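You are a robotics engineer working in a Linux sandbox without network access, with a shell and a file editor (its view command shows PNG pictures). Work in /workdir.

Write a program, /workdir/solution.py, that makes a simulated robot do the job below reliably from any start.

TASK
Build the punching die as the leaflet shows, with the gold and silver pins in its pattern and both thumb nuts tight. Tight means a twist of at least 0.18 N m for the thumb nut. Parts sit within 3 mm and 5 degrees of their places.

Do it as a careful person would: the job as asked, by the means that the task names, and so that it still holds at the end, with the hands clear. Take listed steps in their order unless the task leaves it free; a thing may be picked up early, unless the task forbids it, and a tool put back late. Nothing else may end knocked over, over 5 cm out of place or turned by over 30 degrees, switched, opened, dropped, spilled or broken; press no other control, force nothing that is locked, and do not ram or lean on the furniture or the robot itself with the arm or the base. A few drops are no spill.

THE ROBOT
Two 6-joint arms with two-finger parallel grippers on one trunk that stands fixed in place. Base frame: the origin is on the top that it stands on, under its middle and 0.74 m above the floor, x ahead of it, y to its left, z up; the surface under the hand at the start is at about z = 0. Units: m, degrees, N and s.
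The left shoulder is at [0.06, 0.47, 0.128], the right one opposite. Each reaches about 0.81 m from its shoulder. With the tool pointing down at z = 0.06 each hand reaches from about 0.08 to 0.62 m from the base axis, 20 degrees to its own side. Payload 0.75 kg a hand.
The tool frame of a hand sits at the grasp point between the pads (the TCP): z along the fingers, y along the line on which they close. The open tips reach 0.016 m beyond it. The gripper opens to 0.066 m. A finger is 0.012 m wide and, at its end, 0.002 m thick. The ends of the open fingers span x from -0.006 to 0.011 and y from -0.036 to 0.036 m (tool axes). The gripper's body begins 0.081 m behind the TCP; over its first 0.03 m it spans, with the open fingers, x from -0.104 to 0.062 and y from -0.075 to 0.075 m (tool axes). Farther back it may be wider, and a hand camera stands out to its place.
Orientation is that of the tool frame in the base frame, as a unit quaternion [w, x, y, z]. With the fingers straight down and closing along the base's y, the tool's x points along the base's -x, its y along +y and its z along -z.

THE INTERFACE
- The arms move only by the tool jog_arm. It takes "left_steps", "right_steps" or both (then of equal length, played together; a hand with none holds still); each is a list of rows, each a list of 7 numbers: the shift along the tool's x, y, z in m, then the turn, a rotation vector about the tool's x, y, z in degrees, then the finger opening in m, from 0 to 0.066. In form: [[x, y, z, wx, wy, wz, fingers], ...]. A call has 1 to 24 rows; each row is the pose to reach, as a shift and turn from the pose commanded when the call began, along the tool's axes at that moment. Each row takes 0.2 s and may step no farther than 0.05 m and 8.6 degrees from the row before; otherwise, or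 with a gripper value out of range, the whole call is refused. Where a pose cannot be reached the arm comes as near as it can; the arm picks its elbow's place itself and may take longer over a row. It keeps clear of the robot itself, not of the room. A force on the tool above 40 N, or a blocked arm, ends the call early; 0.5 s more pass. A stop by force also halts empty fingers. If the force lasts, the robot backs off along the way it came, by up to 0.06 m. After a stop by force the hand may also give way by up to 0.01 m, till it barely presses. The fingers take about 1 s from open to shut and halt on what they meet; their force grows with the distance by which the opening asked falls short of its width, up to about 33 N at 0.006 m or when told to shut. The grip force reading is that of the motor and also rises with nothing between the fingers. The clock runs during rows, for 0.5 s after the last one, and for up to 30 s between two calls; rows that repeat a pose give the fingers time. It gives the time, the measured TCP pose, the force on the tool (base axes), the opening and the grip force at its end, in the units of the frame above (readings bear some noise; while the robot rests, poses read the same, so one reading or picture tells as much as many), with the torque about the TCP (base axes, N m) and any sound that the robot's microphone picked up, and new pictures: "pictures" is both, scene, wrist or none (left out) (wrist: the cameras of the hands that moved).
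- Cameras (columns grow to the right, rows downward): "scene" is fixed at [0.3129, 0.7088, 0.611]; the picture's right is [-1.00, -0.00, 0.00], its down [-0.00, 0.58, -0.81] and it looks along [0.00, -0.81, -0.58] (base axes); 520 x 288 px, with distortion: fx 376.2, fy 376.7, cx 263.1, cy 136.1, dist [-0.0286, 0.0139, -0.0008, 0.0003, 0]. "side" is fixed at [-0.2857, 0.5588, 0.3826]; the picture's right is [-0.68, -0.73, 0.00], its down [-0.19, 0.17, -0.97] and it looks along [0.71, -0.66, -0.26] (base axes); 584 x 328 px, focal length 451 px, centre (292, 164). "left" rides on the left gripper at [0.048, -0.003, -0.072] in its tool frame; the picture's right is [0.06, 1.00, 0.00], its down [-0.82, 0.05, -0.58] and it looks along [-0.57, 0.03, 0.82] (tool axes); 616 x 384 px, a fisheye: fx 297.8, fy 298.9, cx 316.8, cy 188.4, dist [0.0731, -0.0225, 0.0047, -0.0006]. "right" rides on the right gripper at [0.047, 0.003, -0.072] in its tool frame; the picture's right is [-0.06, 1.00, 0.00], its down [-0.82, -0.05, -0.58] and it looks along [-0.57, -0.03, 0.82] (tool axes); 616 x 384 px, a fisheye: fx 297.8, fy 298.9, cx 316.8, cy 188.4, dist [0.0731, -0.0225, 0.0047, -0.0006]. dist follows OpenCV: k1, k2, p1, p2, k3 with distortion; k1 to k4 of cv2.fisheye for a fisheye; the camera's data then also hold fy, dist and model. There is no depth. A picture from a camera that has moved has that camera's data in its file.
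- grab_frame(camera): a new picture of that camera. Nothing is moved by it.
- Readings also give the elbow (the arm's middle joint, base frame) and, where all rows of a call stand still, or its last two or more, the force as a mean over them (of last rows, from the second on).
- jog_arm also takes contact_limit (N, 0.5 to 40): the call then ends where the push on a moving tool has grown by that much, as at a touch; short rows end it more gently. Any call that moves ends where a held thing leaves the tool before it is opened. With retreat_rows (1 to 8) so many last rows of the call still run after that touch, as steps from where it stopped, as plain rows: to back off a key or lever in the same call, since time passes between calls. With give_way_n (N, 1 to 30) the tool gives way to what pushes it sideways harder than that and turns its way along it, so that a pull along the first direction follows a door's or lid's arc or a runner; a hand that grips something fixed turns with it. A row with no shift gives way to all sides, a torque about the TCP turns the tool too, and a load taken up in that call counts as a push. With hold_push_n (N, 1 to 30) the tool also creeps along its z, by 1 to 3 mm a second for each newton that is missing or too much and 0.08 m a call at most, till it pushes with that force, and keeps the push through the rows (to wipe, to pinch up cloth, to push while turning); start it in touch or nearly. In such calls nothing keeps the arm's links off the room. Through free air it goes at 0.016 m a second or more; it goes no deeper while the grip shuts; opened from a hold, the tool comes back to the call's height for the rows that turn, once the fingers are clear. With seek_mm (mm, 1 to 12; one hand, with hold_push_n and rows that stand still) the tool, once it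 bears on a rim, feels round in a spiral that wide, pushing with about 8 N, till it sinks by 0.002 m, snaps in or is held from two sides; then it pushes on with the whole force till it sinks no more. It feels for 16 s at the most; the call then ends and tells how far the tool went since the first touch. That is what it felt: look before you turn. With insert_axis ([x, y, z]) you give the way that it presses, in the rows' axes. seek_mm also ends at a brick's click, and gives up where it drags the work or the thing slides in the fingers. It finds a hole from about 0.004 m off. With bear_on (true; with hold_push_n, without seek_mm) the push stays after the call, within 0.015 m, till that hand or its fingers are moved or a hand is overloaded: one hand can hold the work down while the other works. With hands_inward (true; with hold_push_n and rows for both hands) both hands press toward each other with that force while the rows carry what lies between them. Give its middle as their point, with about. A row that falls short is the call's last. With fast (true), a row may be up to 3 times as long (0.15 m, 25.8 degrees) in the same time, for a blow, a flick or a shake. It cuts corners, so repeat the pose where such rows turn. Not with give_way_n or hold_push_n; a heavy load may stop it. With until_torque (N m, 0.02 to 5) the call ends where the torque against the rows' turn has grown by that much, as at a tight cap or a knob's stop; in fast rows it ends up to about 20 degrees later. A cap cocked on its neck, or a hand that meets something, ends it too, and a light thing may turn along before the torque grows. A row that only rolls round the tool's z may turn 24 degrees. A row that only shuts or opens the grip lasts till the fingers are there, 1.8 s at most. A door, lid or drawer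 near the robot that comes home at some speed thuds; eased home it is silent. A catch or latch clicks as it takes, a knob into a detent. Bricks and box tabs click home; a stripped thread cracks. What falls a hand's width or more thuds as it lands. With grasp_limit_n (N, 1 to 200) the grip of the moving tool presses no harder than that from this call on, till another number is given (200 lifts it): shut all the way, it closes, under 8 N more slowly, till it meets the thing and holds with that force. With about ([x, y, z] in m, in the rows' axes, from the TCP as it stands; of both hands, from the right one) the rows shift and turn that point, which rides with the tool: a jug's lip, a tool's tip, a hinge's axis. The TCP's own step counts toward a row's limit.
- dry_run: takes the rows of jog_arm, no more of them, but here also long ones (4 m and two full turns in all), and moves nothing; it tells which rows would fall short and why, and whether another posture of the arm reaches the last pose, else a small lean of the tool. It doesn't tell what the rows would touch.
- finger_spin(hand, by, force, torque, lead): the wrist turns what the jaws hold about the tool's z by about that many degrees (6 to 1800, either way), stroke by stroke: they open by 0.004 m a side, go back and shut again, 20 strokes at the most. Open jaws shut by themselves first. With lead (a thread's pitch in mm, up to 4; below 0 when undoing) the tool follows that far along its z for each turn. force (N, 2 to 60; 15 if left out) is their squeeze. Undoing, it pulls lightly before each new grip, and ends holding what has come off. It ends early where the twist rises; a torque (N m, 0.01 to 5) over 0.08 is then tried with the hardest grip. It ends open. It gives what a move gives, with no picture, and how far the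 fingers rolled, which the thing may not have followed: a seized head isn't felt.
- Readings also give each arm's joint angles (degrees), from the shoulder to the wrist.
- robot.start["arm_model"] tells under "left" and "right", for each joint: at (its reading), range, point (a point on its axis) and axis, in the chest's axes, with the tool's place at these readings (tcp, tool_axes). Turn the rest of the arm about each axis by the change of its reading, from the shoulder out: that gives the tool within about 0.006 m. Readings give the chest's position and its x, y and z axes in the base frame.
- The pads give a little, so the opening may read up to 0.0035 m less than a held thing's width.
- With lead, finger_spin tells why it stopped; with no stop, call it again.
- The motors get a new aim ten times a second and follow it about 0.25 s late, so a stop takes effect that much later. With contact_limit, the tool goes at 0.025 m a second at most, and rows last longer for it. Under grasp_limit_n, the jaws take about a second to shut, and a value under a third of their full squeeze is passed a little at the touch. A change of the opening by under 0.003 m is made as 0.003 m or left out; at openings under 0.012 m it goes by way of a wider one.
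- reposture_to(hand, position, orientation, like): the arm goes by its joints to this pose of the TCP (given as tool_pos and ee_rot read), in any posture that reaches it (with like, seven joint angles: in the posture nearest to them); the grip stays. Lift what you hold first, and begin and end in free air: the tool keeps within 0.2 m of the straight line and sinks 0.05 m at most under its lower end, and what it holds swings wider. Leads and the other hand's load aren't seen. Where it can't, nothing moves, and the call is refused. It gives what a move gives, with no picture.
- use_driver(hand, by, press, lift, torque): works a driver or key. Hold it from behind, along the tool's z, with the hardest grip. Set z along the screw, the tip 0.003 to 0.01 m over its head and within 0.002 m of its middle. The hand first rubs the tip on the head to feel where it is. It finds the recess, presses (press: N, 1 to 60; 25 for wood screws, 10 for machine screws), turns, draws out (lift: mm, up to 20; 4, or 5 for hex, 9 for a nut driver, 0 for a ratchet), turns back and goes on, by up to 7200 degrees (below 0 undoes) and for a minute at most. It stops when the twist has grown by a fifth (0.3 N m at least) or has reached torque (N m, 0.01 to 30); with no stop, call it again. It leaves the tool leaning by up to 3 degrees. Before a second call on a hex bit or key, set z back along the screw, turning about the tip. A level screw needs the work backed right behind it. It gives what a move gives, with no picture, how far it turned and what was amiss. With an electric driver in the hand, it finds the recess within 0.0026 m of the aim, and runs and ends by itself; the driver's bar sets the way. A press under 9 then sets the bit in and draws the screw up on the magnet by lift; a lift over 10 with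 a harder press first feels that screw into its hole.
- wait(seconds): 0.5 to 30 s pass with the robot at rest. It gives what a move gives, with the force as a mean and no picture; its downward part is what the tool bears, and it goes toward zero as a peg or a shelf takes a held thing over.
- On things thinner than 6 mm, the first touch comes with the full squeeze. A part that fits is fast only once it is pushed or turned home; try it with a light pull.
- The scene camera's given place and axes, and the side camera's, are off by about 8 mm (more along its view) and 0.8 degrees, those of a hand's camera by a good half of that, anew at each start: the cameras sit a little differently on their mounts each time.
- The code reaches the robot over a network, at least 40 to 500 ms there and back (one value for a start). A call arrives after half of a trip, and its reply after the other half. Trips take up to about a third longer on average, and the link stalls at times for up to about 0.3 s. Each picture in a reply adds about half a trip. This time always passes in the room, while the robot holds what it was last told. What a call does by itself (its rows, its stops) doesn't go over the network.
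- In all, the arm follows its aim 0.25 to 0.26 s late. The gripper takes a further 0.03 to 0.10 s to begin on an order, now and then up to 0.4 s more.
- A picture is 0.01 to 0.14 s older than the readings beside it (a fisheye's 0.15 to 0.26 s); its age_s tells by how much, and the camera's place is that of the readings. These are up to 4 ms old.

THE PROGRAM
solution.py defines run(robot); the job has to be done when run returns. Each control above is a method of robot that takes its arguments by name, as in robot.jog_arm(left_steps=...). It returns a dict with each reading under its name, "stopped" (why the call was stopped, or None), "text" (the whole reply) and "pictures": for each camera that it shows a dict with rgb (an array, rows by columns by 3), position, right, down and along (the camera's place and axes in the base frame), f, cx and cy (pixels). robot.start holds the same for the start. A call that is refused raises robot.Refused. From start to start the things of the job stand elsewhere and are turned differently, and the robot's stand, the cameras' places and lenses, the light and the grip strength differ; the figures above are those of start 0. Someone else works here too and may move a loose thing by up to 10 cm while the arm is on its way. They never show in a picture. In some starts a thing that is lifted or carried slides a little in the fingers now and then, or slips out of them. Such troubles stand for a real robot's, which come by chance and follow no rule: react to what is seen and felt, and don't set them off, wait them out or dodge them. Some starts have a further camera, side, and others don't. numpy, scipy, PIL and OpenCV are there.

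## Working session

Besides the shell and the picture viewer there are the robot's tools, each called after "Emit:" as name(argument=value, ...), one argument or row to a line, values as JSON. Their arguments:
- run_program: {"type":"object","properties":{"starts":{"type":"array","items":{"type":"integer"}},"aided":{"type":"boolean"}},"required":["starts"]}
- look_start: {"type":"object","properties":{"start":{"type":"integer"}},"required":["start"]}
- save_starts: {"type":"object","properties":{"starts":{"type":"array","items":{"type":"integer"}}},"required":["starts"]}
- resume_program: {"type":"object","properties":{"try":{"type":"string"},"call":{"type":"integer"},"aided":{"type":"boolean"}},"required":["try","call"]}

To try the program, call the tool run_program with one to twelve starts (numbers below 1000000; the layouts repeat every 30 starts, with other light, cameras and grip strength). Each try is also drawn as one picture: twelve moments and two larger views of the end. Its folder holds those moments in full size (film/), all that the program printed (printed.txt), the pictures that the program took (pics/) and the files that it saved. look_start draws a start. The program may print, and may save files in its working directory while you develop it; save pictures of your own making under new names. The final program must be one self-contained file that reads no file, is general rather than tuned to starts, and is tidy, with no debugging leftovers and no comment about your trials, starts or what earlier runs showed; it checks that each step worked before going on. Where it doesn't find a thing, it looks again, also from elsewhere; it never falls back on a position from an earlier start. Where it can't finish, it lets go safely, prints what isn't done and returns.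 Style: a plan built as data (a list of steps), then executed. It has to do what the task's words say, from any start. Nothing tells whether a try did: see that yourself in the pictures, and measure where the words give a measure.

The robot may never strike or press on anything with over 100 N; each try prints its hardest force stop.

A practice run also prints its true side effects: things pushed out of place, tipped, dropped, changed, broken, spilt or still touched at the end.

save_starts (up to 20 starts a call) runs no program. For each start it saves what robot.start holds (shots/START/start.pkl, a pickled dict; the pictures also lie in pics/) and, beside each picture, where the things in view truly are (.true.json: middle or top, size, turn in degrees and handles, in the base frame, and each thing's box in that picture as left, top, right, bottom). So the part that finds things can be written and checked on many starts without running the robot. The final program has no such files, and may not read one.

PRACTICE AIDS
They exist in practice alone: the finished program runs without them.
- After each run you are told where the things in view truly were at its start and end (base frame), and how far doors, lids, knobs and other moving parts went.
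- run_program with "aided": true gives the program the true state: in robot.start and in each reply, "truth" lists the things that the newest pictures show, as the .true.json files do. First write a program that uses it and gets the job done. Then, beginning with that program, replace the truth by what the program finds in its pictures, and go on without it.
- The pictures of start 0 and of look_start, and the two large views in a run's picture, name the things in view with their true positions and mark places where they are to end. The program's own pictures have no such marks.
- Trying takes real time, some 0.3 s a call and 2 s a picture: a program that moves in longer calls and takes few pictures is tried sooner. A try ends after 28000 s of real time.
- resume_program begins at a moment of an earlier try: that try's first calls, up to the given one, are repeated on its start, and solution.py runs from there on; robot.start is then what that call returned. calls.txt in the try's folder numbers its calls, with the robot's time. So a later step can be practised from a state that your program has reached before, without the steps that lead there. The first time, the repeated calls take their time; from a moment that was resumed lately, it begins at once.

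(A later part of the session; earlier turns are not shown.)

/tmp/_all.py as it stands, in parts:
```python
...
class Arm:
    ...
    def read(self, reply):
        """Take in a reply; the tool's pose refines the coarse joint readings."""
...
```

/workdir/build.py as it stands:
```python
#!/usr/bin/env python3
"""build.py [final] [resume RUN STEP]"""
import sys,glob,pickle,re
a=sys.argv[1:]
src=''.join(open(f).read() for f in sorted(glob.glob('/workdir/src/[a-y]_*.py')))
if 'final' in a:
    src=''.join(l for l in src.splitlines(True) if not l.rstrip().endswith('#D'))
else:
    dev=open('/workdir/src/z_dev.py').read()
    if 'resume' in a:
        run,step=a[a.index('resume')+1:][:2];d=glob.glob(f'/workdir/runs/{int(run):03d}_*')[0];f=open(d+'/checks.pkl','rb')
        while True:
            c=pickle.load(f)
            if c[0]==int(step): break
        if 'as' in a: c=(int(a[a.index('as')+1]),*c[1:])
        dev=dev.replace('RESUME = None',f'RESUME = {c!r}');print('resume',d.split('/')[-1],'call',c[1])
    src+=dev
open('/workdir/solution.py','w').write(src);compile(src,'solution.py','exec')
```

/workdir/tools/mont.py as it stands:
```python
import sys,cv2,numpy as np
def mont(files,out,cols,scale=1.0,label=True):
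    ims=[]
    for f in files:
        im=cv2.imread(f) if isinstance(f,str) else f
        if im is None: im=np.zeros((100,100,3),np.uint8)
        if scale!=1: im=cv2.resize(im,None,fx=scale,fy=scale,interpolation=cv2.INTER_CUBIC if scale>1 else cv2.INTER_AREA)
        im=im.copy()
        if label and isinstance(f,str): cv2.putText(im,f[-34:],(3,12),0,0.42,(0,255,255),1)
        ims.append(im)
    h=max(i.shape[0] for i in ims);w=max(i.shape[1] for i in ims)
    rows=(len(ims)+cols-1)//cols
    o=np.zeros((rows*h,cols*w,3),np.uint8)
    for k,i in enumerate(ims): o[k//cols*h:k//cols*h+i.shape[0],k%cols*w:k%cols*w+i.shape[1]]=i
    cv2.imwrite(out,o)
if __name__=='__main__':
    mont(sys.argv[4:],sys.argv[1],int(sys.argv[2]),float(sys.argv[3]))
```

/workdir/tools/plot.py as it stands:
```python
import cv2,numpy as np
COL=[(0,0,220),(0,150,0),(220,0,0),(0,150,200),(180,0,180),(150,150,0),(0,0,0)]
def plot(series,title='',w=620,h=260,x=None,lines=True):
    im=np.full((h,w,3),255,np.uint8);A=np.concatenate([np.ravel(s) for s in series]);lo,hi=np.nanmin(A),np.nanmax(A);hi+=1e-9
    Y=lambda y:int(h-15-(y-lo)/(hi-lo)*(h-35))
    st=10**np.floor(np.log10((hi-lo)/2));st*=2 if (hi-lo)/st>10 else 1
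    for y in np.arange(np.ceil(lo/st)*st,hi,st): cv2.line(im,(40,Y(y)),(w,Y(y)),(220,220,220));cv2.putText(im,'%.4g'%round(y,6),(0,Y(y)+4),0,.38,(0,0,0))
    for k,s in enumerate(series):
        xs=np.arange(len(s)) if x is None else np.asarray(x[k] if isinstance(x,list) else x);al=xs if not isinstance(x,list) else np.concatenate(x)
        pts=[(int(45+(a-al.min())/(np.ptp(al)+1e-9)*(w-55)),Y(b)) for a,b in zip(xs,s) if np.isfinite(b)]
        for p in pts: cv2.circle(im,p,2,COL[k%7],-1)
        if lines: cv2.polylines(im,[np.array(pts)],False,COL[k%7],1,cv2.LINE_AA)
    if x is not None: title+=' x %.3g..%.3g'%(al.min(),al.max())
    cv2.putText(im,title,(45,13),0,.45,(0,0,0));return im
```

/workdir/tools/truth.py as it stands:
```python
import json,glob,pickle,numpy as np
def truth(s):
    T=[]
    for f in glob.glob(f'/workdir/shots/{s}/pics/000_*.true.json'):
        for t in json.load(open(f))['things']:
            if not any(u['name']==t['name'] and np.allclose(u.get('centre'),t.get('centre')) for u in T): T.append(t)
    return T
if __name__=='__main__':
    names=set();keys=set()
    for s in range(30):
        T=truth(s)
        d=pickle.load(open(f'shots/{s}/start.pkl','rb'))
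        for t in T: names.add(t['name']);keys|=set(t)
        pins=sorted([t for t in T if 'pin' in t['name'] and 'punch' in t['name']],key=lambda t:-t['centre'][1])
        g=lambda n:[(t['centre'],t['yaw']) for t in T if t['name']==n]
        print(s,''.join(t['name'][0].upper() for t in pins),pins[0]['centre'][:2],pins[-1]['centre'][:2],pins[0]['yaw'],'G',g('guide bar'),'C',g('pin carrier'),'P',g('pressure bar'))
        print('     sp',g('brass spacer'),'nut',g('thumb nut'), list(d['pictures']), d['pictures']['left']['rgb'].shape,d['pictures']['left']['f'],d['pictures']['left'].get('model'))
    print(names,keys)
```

```bash
cd /workdir && grep -vE '     step|  aim' runs/018_start4/log.txt | awk '/STEP 24/,0' | cut -c1-420
```

```text
[513] STEP 24 mount pressure bar right die 0 92 75 t 877.7 real 794.17 03:12:11
[513] pick pressure bar 1.15 [ 31.47   8.98 119.26  -0.69  54.88  34.4 ]
[517]  fit#155 pressu:0.97 prior 1.6 n 112
[519]  fit#156 pressu:0.96 prior 1.0 n 111
[520]   dip 12.04 told 10.04 left 3.55
[521]   dip 12.04 told 13.59 left -0.8
[522]  fit#157 pressu:0.95 prior 1.0 n 112
[523] grip 23.4 [ 1.29  0.52  1.09  0.07  0.21 -0.01]
[525]  fit#158 pressu:0.97 prior 0.3 n 112
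[525] thread pressure bar 0.98 [ 61.57  34.27  65.8   -1.01  83.27 -29.48]
[528]  fit#159 die:0.75 guide :0.89 pin ca:0.95 silver:0.70 gold p:0.70 silver:0.58 prior 1.6 n 302
[528]  fit#160 pressu:0.84 prior 2.3 n 112
[528]   held [-1.21 -0.16  6.12] [[ 0.11 -0.45  1.78]
 [ 0.11  0.35  2.63]] w 23.4
[533]   dip 9.96 told 7.96 left 1.23
[534]  fit#161 pressu:0.69 prior 1.5 n 112
[534]   held [-0.4  -0.28  6.37] [[ 0.81  0.12  1.71]
 [ 0.82 -0.36 -1.2 ]] w 23.4
[534] dipped 0 [[ 0.15  0.25 -6.79]
 [ 0.14  1.04 -8.22]]
[536]   dip 2.77 told 0.77 left 2.31
[537]   dip 2.77 told 3.08 left 2.31
[538]   dip 2.77 told 5.39 left 2.31
[539]   dip 2.77 told 5.77 left 2.32
[539] seated 2.32
[542]  fit#162 die:0.86 pressu:0.80 prior 1.3 n 226
[542] mounted 0.8 [-0.14  0.25 -0.14 -0.01  0.05  0.01]
[542] STEP 25 mount thumb nut left die 121.9 92 83 t 929.2 real 838.98 03:12:56
[542] pick thumb nut 0.03 [-24.85  30.64  83.42  -3.64  68.02  -0.88]
[546]  fit#163 tray:0.76 thumb :0.96 thumb :0.97 prior 1.4 n 247
[548]  fit#164 tray:0.85 thumb :0.96 thumb :0.87 prior 1.2 n 177
[549]   dip 14.25 told 12.25 left 1.48
[550]   dip 14.25 told 13.72 left -0.58
[551]  fit#165 tray:0.94 thumb :0.93 thumb :0.72 prior 1.2 n 169
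[552] grip 26.0 [-0.14  0.61  0.62  0.03 -0.18 -0.32]
[554]  fit#166 thumb :0.91 prior 0.6 n 85
[554] thread thumb nut 0.96 [-55.66  19.97  86.46  -3.54  75.68  28.66]
[556]  fit#167 die:0.76 guide :0.94 pin ca:0.94 pressu:0.43 buffer:0.86 buffer:0.80 prior 2.8 n 617
[556]  fit#168 thumb :0.85 prior 0.2 n 85
[556]   held [-3.21 -0.02  8.61] [[-0.04 -0.03  0.11]] w 26.0
[558]  fit#169 die:0.93 guide :0.92 pin ca:0.83 pressu:0.59 buffer:0.71 prior 1.2 n 353
[560]   dip 11.2 told 9.2 left 8.07
[561]   dip 11.2 told 12.2 left 7.94
[562]  fit#170 thumb :0.64 prior 4.2 n 85
[562]   held [-2.38  0.01  9.95] [[0.82 0.02 1.34]] w 26.0
[562] dipped 0 [[ 1.2   0.1  -0.38]]
[563] TEXT finger_spin {'hand': 'left', 'by': 1080, 'force': 15, 'torque': 0.25, 'lead': 1.25} ['fingers rolled: 480.0', 'strokes: 5'] None
[563] spun [121.94   2.09  94.82  -0.55  -0.77 106.37] 65.5 [-55.58  20.09  83.51  -4.12  80.35 147.47]
[564]  fit#171 die:0.65 guide :0.95 pin ca:0.97 pressu:0.88 buffer:0.82 prior 1.3 n 266
[565] TEXT finger_spin {'hand': 'left', 'by': 1080, 'force': 15, 'torque': 0.25, 'lead': 1.25} ['fingers rolled: 128.0', 'strokes: 2', 'stopped: the grip shut on nothing'] the grip shut on nothing
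[565] spun [ 122.85    0.2    97.13    3.75    0.77 -163.78] 0.0 [-55.29  20.29  82.88  -4.22  80.8   58.06]
[566]  fit#172 die:0.96 guide :0.71 pin ca:0.66 pressu:0.71 prior 1.0 n 233
[567] TEXT finger_spin {'hand': 'left', 'by': 1080, 'force': 15, 'torque': 0.25, 'lead': 1.25} ['fingers rolled: 0.0', 'strokes: 0', 'stopped: the jaws are shut, and hold nothing'] the jaws are shut, and hold nothing
[567] spun [ 122.88    0.41   96.6     3.6     0.62 -164.02] 0.0 [-55.3   20.28  82.98  -4.22  80.71  58.06]
[568]  fit#173 die:0.96 guide :0.69 pin ca:0.71 pressu:0.74 prior 0.4 n 232
[569] TEXT finger_spin {'hand': 'left', 'by': 1080, 'force': 15, 'torque': 0.25, 'lead': 1.25} ['fingers rolled: 0.0', 'strokes: 0', 'stopped: the jaws are shut, and hold nothing'] the jaws are shut, and hold nothing
[569] spun [ 122.86    0.43   96.59    3.61    0.62 -163.93] 0.0 [-55.3   20.28  82.98  -4.22  80.71  58.06]
[570]  fit#174 die:0.96 guide :0.70 pin ca:0.68 pressu:0.74 prior 0.4 n 232
[573]  fit#175 die:0.95 guide :0.68 pin ca:0.86 pressu:0.81 thumb :0.84 prior 3.1 n 415
[573] mounted 0.84 [ 0.06  0.6   4.   -0.01  0.   -0.  ]
[573] STEP 26 mount thumb nut right die -121.9 92 83 t 1085.5 real 986.29 03:15:23
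[573] pick thumb nut 0.18 [-29.81  38.43  69.6   -3.68  73.96  -5.51]
[576]  fit#176 tray:0.97 thumb :0.95 prior 1.1 n 147
[578]  fit#177 tray:0.97 thumb :0.95 prior 1.3 n 142
[580]   dip 14.4 told 12.4 left 2.94
[581]   dip 14.4 told 15.35 left 1.52
[582]   dip 14.4 told 16.4 left -0.59
[583]  fit#178 tray:0.97 thumb :0.95 prior 0.8 n 142
[584] grip 26.0 [-0.04  0.24 -0.18  0.27  0.54 -0.27]
[586]  fit#179 thumb :0.89 prior 1.9 n 85
[589]  fit#180 thumb :0.87 prior 0.4 n 85
[589]   held [-3.58 -0.01  8.13] [[ 0.24 -0.04 -0.25]] w 26.0
[590]   dip 9.0 told 7.0 left 2.98
[591]   dip 9.0 told 9.98 left 2.96
[592]   dip 9.0 told 10.0 left 2.92
[592] down [195.68  -0.88   1.42  -0.23   0.29 -30.31]
[594] pick thumb nut 0.06 [73.93 33.43 81.01 -0.87 68.69 -1.78]
[599]  fit#181 thumb :0.87 prior 1.2 n 84
[601]  fit#182 thumb :0.81 prior 0.7 n 84
[606]   dip 12.4 told 10.4 left 1.67
[607]   dip 12.4 told 12.07 left 1.57
[608]   dip 12.4 told 13.64 left 0.74
[609]   dip 12.4 told 14.4 left 0.45
[610]  fit#183 thumb :0.76 prior 0.4 n 84
[611] grip 26.0 [-0.03  0.26  0.71  0.39 -0.24  0.24]
[613]  fit#184 thumb :0.68 prior 0.8 n 84
[613] thread thumb nut 1.99 [ 52.96  12.9   97.54  -0.95  72.09 -37.74]
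[615]  fit#185 die:0.81 guide :0.86 pin ca:0.88 pressu:0.71 buffer:0.80 buffer:0.85 thumb :0.45 prior 1.7 n 680
[615]  fit#186 thumb :0.66 prior 0.4 n 84
[615]   held [-2.99 -0.11  8.01] [[ 0.22  0.03 -0.18]] w 26.0
[617]  fit#187 die:0.90 guide :0.81 pin ca:0.77 pressu:0.88 buffer:0.71 thumb :0.36 prior 1.1 n 371
[621]   dip 12.91 told 10.91 left 4.41
[622]   dip 12.91 told 13.91 left 4.41
[623]  fit#188 thumb :0.74 prior 0.4 n 84
[623]   held [-3.02 -0.12  8.2 ] [[-0.04 -0.01  0.19]] w 26.0
[623] dipped 0 [[-0.09  0.34 -2.84]]
[624] TEXT finger_spin {'hand': 'right', 'by': 1080, 'force': 15, 'torque': 0.25, 'lead': 1.25} ['fingers rolled: 910.0', 'strokes: 6'] None
[624] spun [-120.71    0.25   86.34   -0.45   -0.66   97.13] 65.5 [ 52.89  13.53  95.89  -0.57  74.19 150.04]
[625]  fit#189 die:0.93 guide :0.71 pin ca:0.87 pressu:0.92 prior 1.0 n 91
[626] TEXT finger_spin {'hand': 'right', 'by': 1080, 'force': 15, 'torque': 0.25, 'lead': 1.25} ['fingers rolled: 900.0', 'strokes: 6'] None
[626] spun [-122.33    0.52   80.43   -0.53   -0.59   99.99] 41.6 [ 52.82  13.71  96.82  -0.47  73.05 147.01]
[627]  fit#190 die:0.88 pin ca:0.87 pressu:0.91 prior 0.3 n 88
[628] TEXT finger_spin {'hand': 'right', 'by': 1080, 'force': 15, 'torque': 0.25, 'lead': 1.25} ['fingers rolled: 423.0', 'strokes: 5', 'stopped: the twist at the wrist rose to the torque asked for'] the twist at the wrist rose to the torque asked for
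[628] spun [-121.18   -1.19   81.71    0.39    1.65 -113.12] 65.5 [52.75 13.71 96.57 -0.45 73.01  0.12]
[629]  fit#191 die:0.92 guide :0.64 pin ca:0.44 pressu:0.81 buffer:0.60 prior 1.6 n 289
[630] TEXT finger_spin {'hand': 'right', 'by': 1080, 'force': 15, 'torque': 0.25, 'lead': 1.25} ['fingers rolled: 300.0', 'strokes: 6', 'stopped: the twist at the wrist rose to the torque asked for'] the twist at the wrist rose to the torque asked for
[630] spun [-121.22   -3.25   84.86   -0.66    2.46 -161.62] 65.9 [52.67 13.95 95.41 -0.85 74.64 49.11]
[631]  fit#192 die:0.67 guide :0.81 pin ca:0.90 pressu:0.51 buffer:0.82 prior 2.4 n 420
[634]  fit#193 die:0.55 guide :0.87 pin ca:0.58 pressu:0.68 buffer:0.16 buffer:0.56 thumb :0.87 prior 1.9 n 651
[634] mounted 0.87 [-0.08  0.   -2.37 -0.   -0.   -0.  ]
[634] STEP 27 stand_clear t 1458.8 real 1399.34 03:22:16
```

```bash
cd /workdir && grep -h yellow runs/018*/log.txt; echo; grep -vE '     step' runs/018_start3/log.txt | awk '/STEP 24/,0' | grep -vE ' aim|dip |^ |Trace' | cut -c1-130 | head -34; grep -A1 dipped runs/018_start3/log.txt | tail -15; tail -22 runs/018_start6/log.txt | cut -c1-130;  awk '/STEP 5/,0' runs/018_start5/log.txt | grep fit | cut -c1-100
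```

```text
[20] yellow [ 0.03  0.26  0.3   0.03  1.26  1.37 -0.02 -0.04]
[20] yellow [0.04 0.57 0.28 0.01 0.28 0.59 0.07 0.05]
[20] yellow [0.04 1.45 1.47 0.1  1.05 0.43 0.   0.  ]

[506] STEP 24 mount pressure bar right die 0 92 75 t 844.8 real 795.47 03:11:53
[506] pick pressure bar 1.13 [ 24.55   7.83 121.41  -1.25  52.73  33.93]
[510]  fit#141 pressu:0.98 prior 1.0 n 114
[512]  fit#142 pressu:0.98 prior 0.7 n 113
[515]  fit#143 pressu:0.96 prior 1.1 n 114
[516] grip 23.5 [ 0.25 -0.12  1.33  0.11  0.16 -0.16]
[518]  fit#144 pressu:0.96 prior 0.6 n 114
[518] thread pressure bar 1.1 [ 62.23  33.82  67.09  -1.79  80.97 -32.87]
[521]  fit#145 die:0.71 guide :0.91 pin ca:0.94 silver:0.79 gold p:0.60 silver:0.79 silver:0.64 prior 1.5 n 338
[521]  fit#146 pressu:0.91 prior 0.9 n 114
[521]   held [-0.08 -0.09  2.78] [[ 0.49  0.1  -1.25]
[525]  fit#147 pressu:0.87 prior 0.6 n 114
[525]   held [ 0.16 -0.09  2.82] [[ 0.23 -0.04 -1.67]
[525] dipped 0 [[-0.28 -0.16  2.36]
[527]  fit#148 die:0.71 guide :0.89 pin ca:0.95 silver:0.78 gold p:0.70 silver:0.75 silver:0.61 prior 1.2 n 330
[527]  fit#149 pressu:0.94 prior 0.5 n 114
[527]   held [-0.07 -0.13  2.7 ] [[-0.23  0.23 -0.24]
[533]  fit#150 pressu:0.92 prior 0.7 n 114
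[533]   held [-0.07 -0.09  2.71] [[-0.04 -0.11 -1.59]
[533] dipped 1 [[ 0.65 -0.24  2.92]
[535]  fit#151 die:0.55 guide :0.88 pin ca:0.95 silver:0.78 gold p:0.67 silver:0.76 silver:0.65 prior 0.9 n 327
[535]  fit#152 pressu:0.93 prior 0.4 n 114
[535]   held [-0.42 -0.15  2.74] [[-0.35  0.14  0.08]
[539]  fit#153 pressu:0.91 prior 0.8 n 114
[539]   held [-0.23 -0.12  2.8 ] [[ 0.14 -0.13 -1.61]
[539] dipped 2 [[ 0.39 -1.3   2.86]
[541]  fit#154 die:0.71 guide :0.87 pin ca:0.95 silver:0.78 gold p:0.74 silver:0.82 silver:0.58 prior 0.8 n 312
[541]  fit#155 pressu:0.93 prior 0.2 n 114
[541]   held [-0.3  -0.14  2.75] [[-0.08  0.11 -0.17]
[553]  fit#156 pressu:0.90 prior 0.5 n 114
[553]   held [-0.09 -0.13  2.81] [[ 0.19 -0.15 -0.55]
[553] dipped 3 [[ 0.49 -1.05  2.94]
[555]  fit#157 die:0.64 guide :0.90 pin ca:0.94 gold p:0.74 silver:0.83 gold p:0.76 silver:0.78 prior 0.9 n 315
[555]  fit#158 pressu:0.95 prior 0.3 n 114
--
[525] dipped 0 [[-0.28 -0.16  2.36]
 [-0.29 -0.02  0.72]]
--
[533] dipped 1 [[ 0.65 -0.24  2.92]
 [ 0.64 -0.18  0.7 ]]
--
[539] dipped 2 [[ 0.39 -1.3   2.86]
 [ 0.38  0.07  0.7 ]]
--
[553] dipped 3 [[ 0.49 -1.05  2.94]
 [ 0.48 -0.24  0.88]]
--
[561] dipped 4 [[ 0.23 -0.57  2.84]
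 [ 0.22 -0.15  0.81]]
[70] pick spacer 0.46 [73.91 34.19 80.79  1.75 65.34 13.76]
[75]  fit#35 spacer:0.81 prior 4.9 n 119
[75] Traceback (most recent call last):
  File "solution.py", line 1200, in run
    getattr(job, step[0])(*step[1:])
    ~~~~~~~~~~~~~~~~~~~~~^^^^^^^^^^^
  File "solution.py", line 1085, in mount
    self.pick(arm, part)
    ~~~~~~~~~^^^^^^^^^^^
  File "solution.py", line 1003, in pick
    arm.slide(arm.hover(part.pose() @ grip, height))
    ~~~~~~~~~^^^^^^^^^^^^^^^^^^^^^^^^^^^^^^^^^^^^^^^
  File "solution.py", line 710, in slide
    self.follow(self.straight(self.hand.pose(), goal, pace), free)
                ~~~~~~~~~~~~~^^^^^^^^^^^^^^^^^^^^^^^^^^^^^^
  File "solution.py", line 707, in straight
    return [self.reach(between(start, end, part)) for part in eased(count)]
            ~~~~~~~~~~^^^^^^^^^^^^^^^^^^^^^^^^^^^
  File "solution.py", line 657, in reach
    raise Trouble(f'a place is beyond the reach of the {self.name} arm')
<run_path>.Trouble: a place is beyond the reach of the right arm
```

```bash
cd /workdir && cat > /tmp/a.py <<'E'
exec(open('/workdir/dev/off.py').read())
E
sed -i "s#^def rundir(r): .*#def rundir(r): r=str(r).split('/')+['*'];return glob.glob(f'/workdir/runs/{int(r[0]):03d}_start{r[1]}')[0]#" dev/off.py
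sed -i "s#d=glob.glob(f'/workdir/runs/{int(run):03d}_\*')\[0\]#r=run.split('/')+['*'];d=glob.glob(f'/workdir/runs/{int(r[0]):03d}_start{r[1]}')[0]#" build.py; grep -n glob build.py | tail -1 | cut -c1-200; ls runs/018_start5/v*
```

```text
11:        run,step=a[a.index('resume')+1:][:2];r=run.split('/')+['*'];d=glob.glob(f'/workdir/runs/{int(r[0]):03d}_start{r[1]}')[0];f=open(d+'/checks.pkl','rb')
runs/018_start5/v10.png
runs/018_start5/v12.png
runs/018_start5/v16.png
runs/018_start5/v18.png
runs/018_start5/v2.png
runs/018_start5/v20.png
runs/018_start5/v4.png
runs/018_start5/v7.png
```

```bash
cd /workdir && sed -i 's/    with open(.log.txt., .a.) as f: print(f.\[{_ROBOT\[0\].count if _ROBOT\[0\] else 0}\]., \*a, file=f)/    a = [x.ravel() if isinstance(x, np.ndarray) else x for x in a]\n&/' src/z_dev.py; for s in 3 4; do echo == $s; tr '\n' '~' < runs/018_start$s/log.txt | sed 's/~ \[/ [/g' | tr '~' '\n' | grep -E 'STEP|dipped|held|seated|mounted|grip|TEXT' | awk '/STEP 10/,/STEP 24/' | sed -E 's/^\[[0-9]+\] +//; s/ t [0-9.]+ real.*//; s/STEP/\nSTEP/; s/ w [0-9.]+//; s/ +/ /g; s/(STEP [0-9]+) mount (\w+).*/\1 \2/;s/grip ([0-9.]+) \[([^ ]* ?[^ ]+ [^ ]+ [^ ]+).*/g \1/;s/mounted ([0-9.]+) \[ ?[^ ]+ [^ ]+ ([^ ]+).*/M \1 \2/' | tr '\n' '|' | sed 's/||/\n/g' | sed -E 's/held \[[^]]*\] /h/g; s/([0-9]\.[0-9])[0-9]/\1/g' ; done
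```

```text
== 3
|STEP 10 spacer|g 23.7|h[[-0.0 0.0 0.2]]|h[[ 0. -0.0 -0.0]]|dipped 0 [[-0.3 0.2 -5.8]]|seated 0.6|M 0.8 -1.1
STEP 11 spacer|g 23.4|h[[-0.1 0.0 0.3 ]]|g 23.1|h[[ 0.0 0.0 -0.2]]|h[[ 0.0 0.0 -0.0]]|dipped 0 [[-0.5 0.1 -7.9 ]]|seated 0.6|M 0.8 -1.1
STEP 12 guide|g 29.7|h[[-0.0 -0.0 0.1 ] [-0.0 -0.0 0.0]]|h[[ 0.0 0.0 -0.0] [ 0.0 -0.0 0.0]]|dipped 0 [[-0.4 -0.0 -4.3] [-0.4 -0.5 -8.7]]|seated 1.6|M 0.9 0.0
STEP 13 buffer|g 19.7|h[[ 0.0 0.0 -0.1]]|h[[-0.0 -0.0 0.0]]|dipped 0 [[ 0.1 0.1 -7.2]]|seated 0.1|M 0.7 -0.4
STEP 14 buffer|g 19.7|h[[-0.0 0.0 0.2]]|g 19.9|h[[ 0.2 -0.0 -0.1]]|h[[-0.1 0.0 -0.0]]|dipped 0 [[-0.2 -0.2 -6.4]]|seated 0.6|M 0.7 -0.6
STEP 15 pin|g 25.5|h[[ 0.0 0.0 0.1 ] [ 0.0 -0.0 0.1 ]]|h[[-0.0 0.0 0.0] [-0.0 -0.0 0. ]]|dipped 0 [[ 0.6 -0.6 -4.2] [ 0.6 -0.3 -7.5]]|seated 0.9|M 0.9 0.1
STEP 16 gold|g 11.8|h[[-0.5 0.3 -0.1]]|h[[ 0.1 -0.0 -0.1]]|dipped 0 [[ 0.5 0.6 -5.6]]|seated 2.5|M 0.8 -0.1
STEP 17 gold|g 11.8|h[[-0.6 -0.4 0.1 ]]|h[[ 0.1 -0.0 -0.1]]|dipped 0 [[ 0.4 0.3 -7.2]]|seated 1.1|M 0.8 0.4
STEP 18 gold|g 11.8|h[[-0.1 -0.2 -0.7]]|h[[ 0.1 0.0 -0.1]]|dipped 0 [[-0.3 0.1 -6.1]]|seated 1.6|M 0.7 1.7
STEP 19 gold|g 11.8|h[[-0.3 -0.1 -0.1]]|h[[ 0.0 0.0 -0.1]]|dipped 0 [[-0.1 0.4 -4.1]]|seated 1.3|M 0.7 0.8
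STEP 20 silver|g 11.8|h[[-0.3 0.1 -0.4]]|h[[ 0.1 -0.2 -0.0]]|dipped 0 [[-0.2 -0.3 -5.2]]|seated 0.9|M 0.7 1.7
STEP 21 silver|g 11.8|h[[ 0.0 0.1 -0.8]]|h[[ 0.0 -0.1 -0.1]]|dipped 0 [[-0.4 0.3 -4.3]]|seated 3.6|M 0.6 -0.0
STEP 22 silver|g 11.8|h[[ 0.0 -0.6 -0.4]]|h[[ 0.2 0.0 -0.1]]|dipped 0 [[-0.0 0.1 -7.1 ]]|seated 1.4|M 0.8 0.9
STEP 23 silver|g 11.8|h[[-0.8 0.2 -0.5]]|h[[ 0.0 -0.1 -0.2]]|dipped 0 [[ 0.1 -0.1 -4.7]]|seated 3.1|M 0.8 0.5
STEP 24 pressure|== 4
|STEP 10 spacer|g 23.4|h[[-0.0 0.0 0.1]]|h[[-0.0 0.0 -0.1 ]]|dipped 0 [[ 0.2 -0.3 -5.5]]|seated 0.9|M 0.7 -0.4
STEP 11 spacer|g 23.2|h[[-0.0 0.0 0.2 ]]|g 23.0|h[[ 0.1 -0.0 -0.1]]|h[[-0.1 -0.0 -0.0]]|dipped 0 [[-0.6 -0.1 -7.0]]|seated 0.5|M 0.7 -1.3
STEP 12 guide|g 29.6|h[[-0.3 -0.1 1. ] [-0.3 -0.0 0.2]]|h[[-0.1 -0.1 0.4] [-0.1 0.0 -0.3]]|dipped 0 [[ 0.0 -0.2 -5.5 ] [ 0.0 0.1 -9.9]]|seated 1.1|M 0.9 0.5
STEP 13 buffer|g 19.6|h[[ 0.1 0.0 -0.0]]|h[[-0.1 -0.0 0.0]]|dipped 0 [[ 0.2 0.0 -8.0]]|seated 0.2|M 0.8 -1.0
STEP 14 buffer|g 19.4|h[[-0.0 -0.0 0.4]]|g 19.2|h[[ 0.4 -0.0 -0.5]]|h[[-0.3 0.0 -0.1]]|dipped 0 [[ 0.0 -0.1 -6.4]]|seated 0.6|M 0.6 -0.8
STEP 15 pin|g 25.3|h[[-0.1 -0.1 -0.1] [-0.1 0.0 0.6]]|h[[ 0.0 0.1 0. ] [ 0.0 -0.0 0.1]]|dipped 0 [[-0.2 -0.4 -3.7 ] [-0.2 0.1 -6.2]]|seated 0.1|M 0.8 -0.4
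STEP 16 gold|g 11.6|h[[ 0.0 0.5 -0.4]]|h[[-0.0 0.0 -0.1 ]]|dipped 0 [[ 0.8 0.0 -6.7]]|seated 2.1|M 0.7 -0.3
STEP 17 gold|g 11.6|h[[ 0.1 0.4 -0.6]]|h[[ 0.0 0.1 -0.0]]|dipped 0 [[ 0.7 0.4 -7.3]]|seated 2.5|M 0.8 0.4
STEP 18 gold|g 11.6|h[[ 0.1 -0.0 -1.5]]|h[[ 0.1 -0.1 -0.2]]|dipped 0 [[-0.4 0. -5.4]]|seated 0.4|M 0.5 2.5
STEP 19 gold|g 11.6|h[[-0.3 0.0 -0.9]]|h[[ 0.0 0.0 -0.1 ]]|dipped 0 [[-1.4 0.3 -8.1]]|seated 0.7|M 0.6 1.9
STEP 20 silver|g 11.6|h[[ 0.2 -0.4 -0.8]]|h[[ 0.0 -0.0 -0.0]]|dipped 0 [[-0.5 -0.0 -5.3]]|seated 1.3|M 0.5 1.2
STEP 21 silver|g 11.6|h[[ 0.1 -0.4 -0.8]]|h[[ 0.0 0.0 -0.0]]|dipped 0 [[-1.1 -0.4 -6.4]]|seated 0.9|M 0.5 0.9
STEP 22 silver|g 11.6|h[[-0. -0.1 -0.8]]|h[[ 0.0 0.1 -0.2]]|dipped 0 [[ 0.2 0.5 -7.5]]|seated 1.4|M 0.8 1.0
STEP 23 silver|g 11.6|h[[-0.5 0.5 -0.0]]|h[[ 0.1 -0.0 -0.1]]|dipped 0 [[ 0.5 0.5 -6.3]]|seated 1.6|M 0.8 0.6
STEP 24 pressure|
```

```bash
cd /workdir && wc -l src/*.py && cat src/a_geom.py src/b_shape.py
```

```text
  110 src/a_geom.py
  222 src/b_shape.py
  223 src/c_map.py
   51 src/d_kit.py
  213 src/e_arm.py
  319 src/f_job.py
   68 src/z_dev.py
 1206 total
"""Build the punching die of the leaflet with two soft arms and their hand cameras.

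Lengths are in mm and angles in degrees; only the calls to the robot use metres.
A pose is a 4 x 4 matrix, a twist is a small shift followed by a rotation vector.
"""
import cv2
import numpy as np
from scipy.spatial.transform import Rotation

DEG = np.pi / 180


class Trouble(Exception):
    """A step cannot be finished."""


# ---------------------------------------------------------------- poses

def pose(place=(0, 0, 0), axes=np.eye(3)):
    T = np.eye(4)
    T[:3, :3], T[:3, 3] = axes, place
    return T


def twist(x):
    return pose(x[:3], cv2.Rodrigues(np.asarray(x[3:], float) * DEG)[0])


def untwist(T):
    return np.r_[T[:3, 3], Rotation.from_matrix(T[:3, :3]).as_rotvec(degrees=True)]


def shift(x=0, y=0, z=0):
    return pose((x, y, z))


def turn(x=0, y=0, z=0):
    return twist((0, 0, 0, x, y, z))


def flat(x, y, z, yaw=0):
    return twist((x, y, z, 0, 0, yaw))


def yaw_of(T):
    return np.arctan2(T[1, 0], T[0, 0]) / DEG


def lean_of(T):
    return np.arccos(np.clip(T[2, 2], -1, 1)) / DEG


def inverse(T):
    return pose(-T[:3, :3].T @ T[:3, 3], T[:3, :3].T)


def carry(T, points):
    return np.asarray(points, float) @ T[:3, :3].T + T[:3, 3]


def adjoint(T):
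    """Matrix that takes a twist of frame T to the same motion in T's parent frame."""
    A = np.zeros((6, 6))
    A[:3, :3] = A[3:, 3:] = T[:3, :3]
    A[:3, 3:] = np.cross(T[:3, 3], T[:3, :3].T).T * DEG
    return A


def between(start, end, part):
    axes = (start @ twist(untwist(inverse(start) @ end) * part))[:3, :3]
    return pose(start[:3, 3] + (end[:3, 3] - start[:3, 3]) * part, axes)


DOWN = turn(y=180)


# ---------------------------------------------------------------- the arm's links

UPPER_ARM, FOREARM, WRIST_TO_TOOL = np.array([59.55, 0, 300]), 300, 200
LINKS = ((shift(), 2), (shift(), 1), (shift(*UPPER_ARM) @ turn(y=-90), 1),
         (shift(x=FOREARM), 0), (shift(), 1), (shift(), 0))
FLANGE = shift(x=WRIST_TO_TOOL) @ turn(y=90)
JOINT_RANGE = np.array([[-170, -100, 18, -170, 8, -168], [170, 68, 172, 170, 122, 168]])


def chain(shoulder, angles):
    """The tool's pose, and the twist that each joint gives it per degree."""
    T, twists = shift(*shoulder), []
    for (link, axis), angle in zip(LINKS, angles):
        T = T @ link @ turn(*np.eye(3)[axis] * angle)
        twists.append(np.r_[np.cross(T[:3, 3], T[:3, axis]) * DEG, T[:3, axis]])
    return T @ FLANGE, np.array(twists).T


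def joint_angles(shoulder, T):
    """Angles, elbow up, that put the tool at T; None beyond the arm's length."""
    wrist = T[:3, 3] - T[:3, 2] * WRIST_TO_TOOL - shoulder
    upper, span = np.linalg.norm(UPPER_ARM), np.linalg.norm(wrist)
    if not 100 < span < upper + FOREARM:
        return None
    bend = np.arccos((span ** 2 - upper ** 2 - FOREARM ** 2) / (2 * upper * FOREARM)) / DEG
    rise = np.arccos((span ** 2 + upper ** 2 - FOREARM ** 2) / (2 * upper * span)) / DEG
    crank = np.arctan2(UPPER_ARM[0], UPPER_ARM[2]) / DEG
    yaw = np.arctan2(wrist[1], wrist[0]) / DEG
    lift = np.arccos(wrist[2] / span) / DEG - rise - crank
    forearm = turn(z=yaw) @ turn(y=lift + bend + crank - 90)
    rest = (inverse(forearm) @ T @ inverse(FLANGE))[:3, :3]
    return np.r_[yaw, lift, bend + crank, Rotation.from_matrix(rest).as_euler('XYX', degrees=True)]


# ---------------------------------------------------------------- shapes

class Shape:
    """Points along the edges of a body.

    boxes are (length, width, bottom, top), cylinders (x, y, radius, bottom, top) and
    their chamfers at the bottom and the top,
    holes and rims (x, y, radius, height); a hole is darker than the face around it.
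    lines are (start, end, count) and show from all sides.
    """

    def __init__(self, boxes=(), cylinders=(), holes=(), rims=(), lines=()):
        self.boxes = np.array([[[-a / 2, -b / 2, c], [a / 2, b / 2, d]] for a, b, c, d in boxes])
        self.cylinders, unit, rows, flanks = [], np.eye(3), [], []

        def add(points, step, face, other_face, dark=0):
            columns = [np.broadcast_to(v, points.shape) for v in (points, step, face, other_face)]
            rows.append(np.c_[(*columns, np.full(len(points), dark))])

        def line(start, end, count, face, other_face):
            step = np.subtract(end, start) / count
            add(start + step * (np.arange(count)[:, None] + 0.5), step, face, other_face)

        def circle(x, y, radius, z):
            count = int(np.clip(radius * 3.5, 16, 40))
            angle = np.arange(count) * 2 * np.pi / count
            out = np.c_[np.cos(angle), np.sin(angle), np.zeros(count)]
            return out * radius + (x, y, z), np.cross(unit[2], out) * radius * angle[1], out

        for box in self.boxes:
            for i, j, k in ((0, 1, 2), (1, 2, 0), (2, 0, 1)):
                for u, v in ((0, 0), (0, 1), (1, 0), (1, 1)):
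                    start = unit[j] * box[u, j] + unit[k] * box[v, k]
                    line(start + unit[i] * box[0, i], start + unit[i] * box[1, i],
                         int(max(3, (box[1, i] - box[0, i]) / 4)),
                         unit[j] * (2 * u - 1), unit[k] * (2 * v - 1))
        for x, y, radius, bottom, top, *chamfers in cylinders:
            for z, way, chamfer in zip((bottom, top), (-1, 1), chamfers):
                points, step, out = circle(x, y, radius, z - way * chamfer)
                add(points, step, out, way * unit[2] + out * (chamfer > 0))
                if chamfer:
                    points, step, out = circle(x, y, radius - chamfer, z)
                    add(points, step, way * unit[2], way * unit[2] + out)
            bottom, top = bottom + chamfers[0], top - chamfers[1]
            self.cylinders.append((x, y, radius, bottom, top))
            count = int(max(3, (top - bottom) / 1.5))
            step = (top - bottom) / count
            flanks += [(x, y, radius, bottom + step * (i + 0.5), step, side)
                       for i in range(count) for side in (-1, 1)]
        for dark, circles in enumerate((rims, holes)):
            for ring in circles:
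                add(*circle(*ring)[:2], unit[2], unit[2], dark)
        for start, end, count in lines:
            line(start, end, count, unit[2], -unit[2])
        self.rows, self.flanks = np.vstack(rows), np.array(flanks).reshape(-1, 6)

    def outline(self, eye):
        """Edge points that face the eye, the step to the next point, and which lie on a hole."""
        sight = eye - self.rows[:, :3]
        rows = self.rows[((sight * self.rows[:, 6:9]).sum(1) > 0) | ((sight * self.rows[:, 9:12]).sum(1) > 0)]
        x, y, radius, z, step, side = self.flanks.T
        reach = np.hypot(eye[0] - x, eye[1] - y) + 1e-9
        angle = np.arctan2(eye[1] - y, eye[0] - x) + side * np.arccos(np.minimum(radius / reach, 1))
        flanks = np.c_[x + radius * np.cos(angle), y + radius * np.sin(angle), z]
        return (np.vstack([rows[:, :3], flanks]), np.vstack([rows[:, 3:6], np.outer(step, (0, 0, 1))]),
                np.r_[rows[:, 12], 0 * z] > 0)

    def hides(self, points, eye, skin=0.15):
        """Which points cannot be seen from the eye because of this shape."""
        way, hidden = eye - points, np.zeros(len(points), bool)
        way[np.abs(way) < 1e-6] = 1e-6
        for low, high in self.boxes:
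            a, b = (low + skin - points) / way, (high - skin - points) / way
            enter, leave = np.minimum(a, b).max(1), np.maximum(a, b).min(1)
            hidden |= (leave > np.maximum(enter, 0)) & (enter < 1)
        for x, y, radius, bottom, top in self.cylinders:
            off, square = points[:, :2] - (x, y), (way[:, :2] ** 2).sum(1)
            middle = -(off * way[:, :2]).sum(1) / square
            half = np.sqrt(np.maximum(middle ** 2 - ((off ** 2).sum(1) - (radius - skin) ** 2) / square, 0))
            a, b = (bottom + skin - points[:, 2]) / way[:, 2], (top - skin - points[:, 2]) / way[:, 2]
            enter = np.maximum(middle - half, np.minimum(a, b))
            leave = np.minimum(middle + half, np.maximum(a, b))
            hidden |= (leave > np.maximum(enter, 0)) & (enter < 1)
        return hidden

    def distance(self, points):
        """How far the nearest of the points is from this shape; below zero inside it."""
        gaps = [np.maximum(low - points, points - high) for low, high in self.boxes]
        gaps += [np.c_[np.hypot(*(points[:, :2] - (x, y)).T) - radius,
                       np.maximum(bottom - points[:, 2], points[:, 2] - top)]
                 for x, y, radius, bottom, top in self.cylinders]
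        return min((np.linalg.norm(np.maximum(g, 0), axis=1) + np.minimum(g.max(1), 0)).min() for g in gaps)


# Corners of the finger on the +y side in the tool frame, y counted from its pad.
FINGER_TIP = np.array([3.6, 0, 16])
FINGER = FINGER_TIP + np.array([[-25.17, 5.49, -56], [-4.87, -0.1, 0], [4.87, -0.05, 0],
                                [4.87, 2.22, 0], [16.61, 26.78, -58]])


def finger_corners(opening):
    return [(FINGER + (0, opening / 2, 0)) * (1, side, 1) for side in (-1, 1)]


def gripper_points(opening):
    """Points over the fingers, the camera and the underside of the gripper, in the tool frame."""
    up, a, b, side = (v.ravel() for v in np.meshgrid((0, 6, 14, 24, 36, 50, 62, 76, 90), (0, 0.5, 1),
                                                     (0, 0.33, 0.67, 1), (-1, 1)))
    thickness = np.interp(up, (0, 55, 62), (2.2, 26, 42))
    fingers = np.c_[-4.9 - 0.36 * up + a * (9.8 + 0.56 * up), side * (opening / 2 + b * thickness), -up]
    camera = [(x, y, -84) for x in (30, 44, 58) for y in (-21, -7, 7, 21)]
    body = [(x, y, -97) for x in np.linspace(-108, 58, 12) for y in np.linspace(-75, 75, 11)]
    return np.vstack([fingers, camera, body]) + FINGER_TIP


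def finger_shape(opening):
    lines = []
    for far, tip_far, tip_near, tip_outer, near in finger_corners(opening):
        for a, b, start, end, count in ((tip_outer, near, 0.03, 0.75, 40), (tip_far, far, 0.06, 0.75, 40),
                                        (tip_near, tip_far, 0.15, 0.85, 10)):
            lines.append((a + (b - a) * start, a + (b - a) * end, count))
    return Shape(lines=lines)


# ---------------------------------------------------------------- pictures

class View:
    """One picture of a hand's fisheye camera; free marks what the fingers leave in sight."""

    def __init__(self, picture, camera):
        self.image = picture['rgb'].astype(np.float32)
        self.height, self.width = self.image.shape[:2]
        self.focal = np.array([picture['f'], picture['fy']])
        self.centre = np.array([picture['cx'], picture['cy']])
        self.lens = np.r_[np.array(picture['dist'])[::-1], 1]
        self.camera, self.free, self.layers = camera, np.ones((self.height, self.width), bool), {}

    def project(self, points):
        """Pixels of points given in the camera's frame."""
        off = np.hypot(points[..., 0], points[..., 1]) + 1e-9
        angle = np.arctan2(off, points[..., 2])
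        bent = angle * np.polyval(self.lens, np.minimum(angle, 1.5) ** 2)
        return points[..., :2] * (bent / off)[..., None] * self.focal + self.centre

    def pixels(self, points):
        return self.project(carry(inverse(self.camera.pose()), points))

    def shows(self, pixels, behind_fingers=True):
        u, v = np.moveaxis(np.round(pixels).astype(int), -1, 0)
        inside = (u > 3) & (u < self.width - 4) & (v > 3) & (v < self.height - 4)
        return inside & self.free[v * inside, u * inside] if behind_fingers else inside

    def sample(self, pixels, image=None, smooth=cv2.INTER_LINEAR):
        return cv2.remap(self.image if image is None else image, pixels.astype(np.float32), None,
                         smooth, borderMode=cv2.BORDER_REPLICATE)

    def mask_fingers(self, opening):
        mask = np.zeros(self.free.shape, np.uint8)
        for side, corners in zip((-1, 1), finger_corners(opening)):
            corners[0] += (corners[0] - corners[1]) * 0.18
            corners[4] += (corners[3] - corners[4]) * 0.09
            rim = np.vstack([np.linspace(a, b, 8) for a, b in zip(corners, corners[1:])])
            rim = self.project(carry(inverse(self.camera.offset), rim))
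            out = rim[-1, 0] + side * 900
            rim = np.vstack([rim, (out, rim[-1, 1] - 40), (out, 900), (rim[0, 0], 900)])
            cv2.fillPoly(mask, [np.round(rim).astype(np.int32)], 1)
        self.free = cv2.dilate(mask, np.ones((7, 7), np.uint8)) == 0

    def edge_layers(self, blur):
        """Strength of edges in eight directions, spread over blur pixels."""
        if not self.layers:
            smooth = cv2.GaussianBlur(self.image, (0, 0), 0.8)
            gx, gy = (cv2.Sobel(smooth, -1, i, 1 - i, scale=1 / 8) for i in (1, 0))
            xx, xy, yy = (gx * gx).mean(2), (gx * gy).mean(2), (gy * gy).mean(2)
            self.layers[0] = []
            for angle in np.arange(8) * np.pi / 8:
                c, s = np.cos(angle), np.sin(angle)
                across = np.maximum(c * c * xx + 2 * c * s * xy + s * s * yy, 0)
                edge = np.maximum(np.sqrt(across) - 1.5 * np.sqrt(np.maximum(xx + yy - across, 0)) - 0.4, 0)
                self.layers[0].append((edge / (edge + 2.5)).astype(np.float32))
        if blur not in self.layers:
            disc = cv2.getStructuringElement(cv2.MORPH_ELLIPSE, (blur // 2 * 2 + 1,) * 2)
            layers = [cv2.GaussianBlur(cv2.dilate(e, disc), (0, 0), 0.6 * blur) for e in self.layers[0]]
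            self.layers[blur] = np.pad(layers, ((0, 0), (1, 1), (1, 1)), constant_values=0.15)
        return self.layers[blur]

    def search(self, marks, motion, blurs, count=2500):
        """The x, in standard deviations, for which marks moved by motion @ x lie best on edges."""
        chance, size = np.random.default_rng(0), motion.shape[2]
        mean, spread = np.zeros(size), np.eye(size)
        layer = np.round(np.arctan2(marks.normal[:, 1], marks.normal[:, 0]) / (np.pi / 8)).astype(np.int32) % 8
        motion, start = motion.astype(np.float32), marks.pixel.astype(np.float32) + 1.5
        weight = (marks.weight / marks.weight.sum()).astype(np.float32)
        for blur in blurs:
            layers = self.edge_layers(blur)
            trials = (mean + chance.standard_normal((count, size)) @ spread.T).astype(np.float32)
            trials[0] = mean
            u, v = (np.clip(trials @ motion[:, i].T + start[:, i], 0, limit + 1).astype(np.int32)
                    for i, limit in enumerate((self.width, self.height)))
            score = layers.ravel()[(layer * (self.height + 2) + v) * (self.width + 2) + u] @ weight
            best = trials[np.argsort(0.002 * (trials ** 2).sum(1) - score)[:count // 40]]
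            mean = (best[0] + best[:8].mean(0)) / 2
            spread = np.linalg.cholesky((best - mean).T @ (best - mean) * 1.2 / len(best)
                                        + 0.03 * spread @ spread.T + 1e-8 * np.eye(size))
        return best[0].astype(float)

    def nearest_edges(self, marks, reach):
        """Distance along each mark's normal to the best edge within reach, and that edge's strength."""
        steps = np.arange(-reach - 1.5, reach + 1.6, 0.5)
        across = marks.pixel[:, None] + marks.normal[:, None] * steps[:, None]
        along = (marks.normal[:, ::-1] * (1, -1) * np.where(marks.dark, 0.5, 1)[:, None])[:, None]
        colour = sum(self.sample(across + along * i, smooth=cv2.INTER_CUBIC) for i in (-1, 0, 1)) / 3
        slope = (colour[:, 4:] - colour[:, :-4] + colour[:, 3:-1] - colour[:, 1:-3]) / 3
        slope = np.where(marks.dark[:, None], slope.mean(2), np.sqrt((slope ** 2).mean(2)))
        before, here, after, steps = slope[:, :-2], slope[:, 1:-1], slope[:, 2:], steps[3:-3]
        peaks = np.where((here >= before) & (here > after) & (here > 1), here, 0)
        best = np.arange(len(peaks)), (np.sqrt(peaks) * np.exp(-1.4 * (steps / reach) ** 2)).argmax(1)
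        curve = np.minimum(before[best] - 2 * here[best] + after[best], -1e-6)
        fine = np.clip(0.25 * (before[best] - after[best]) / curve, -0.5, 0.5)
        return steps[best[1]] + fine, peaks[best]
```

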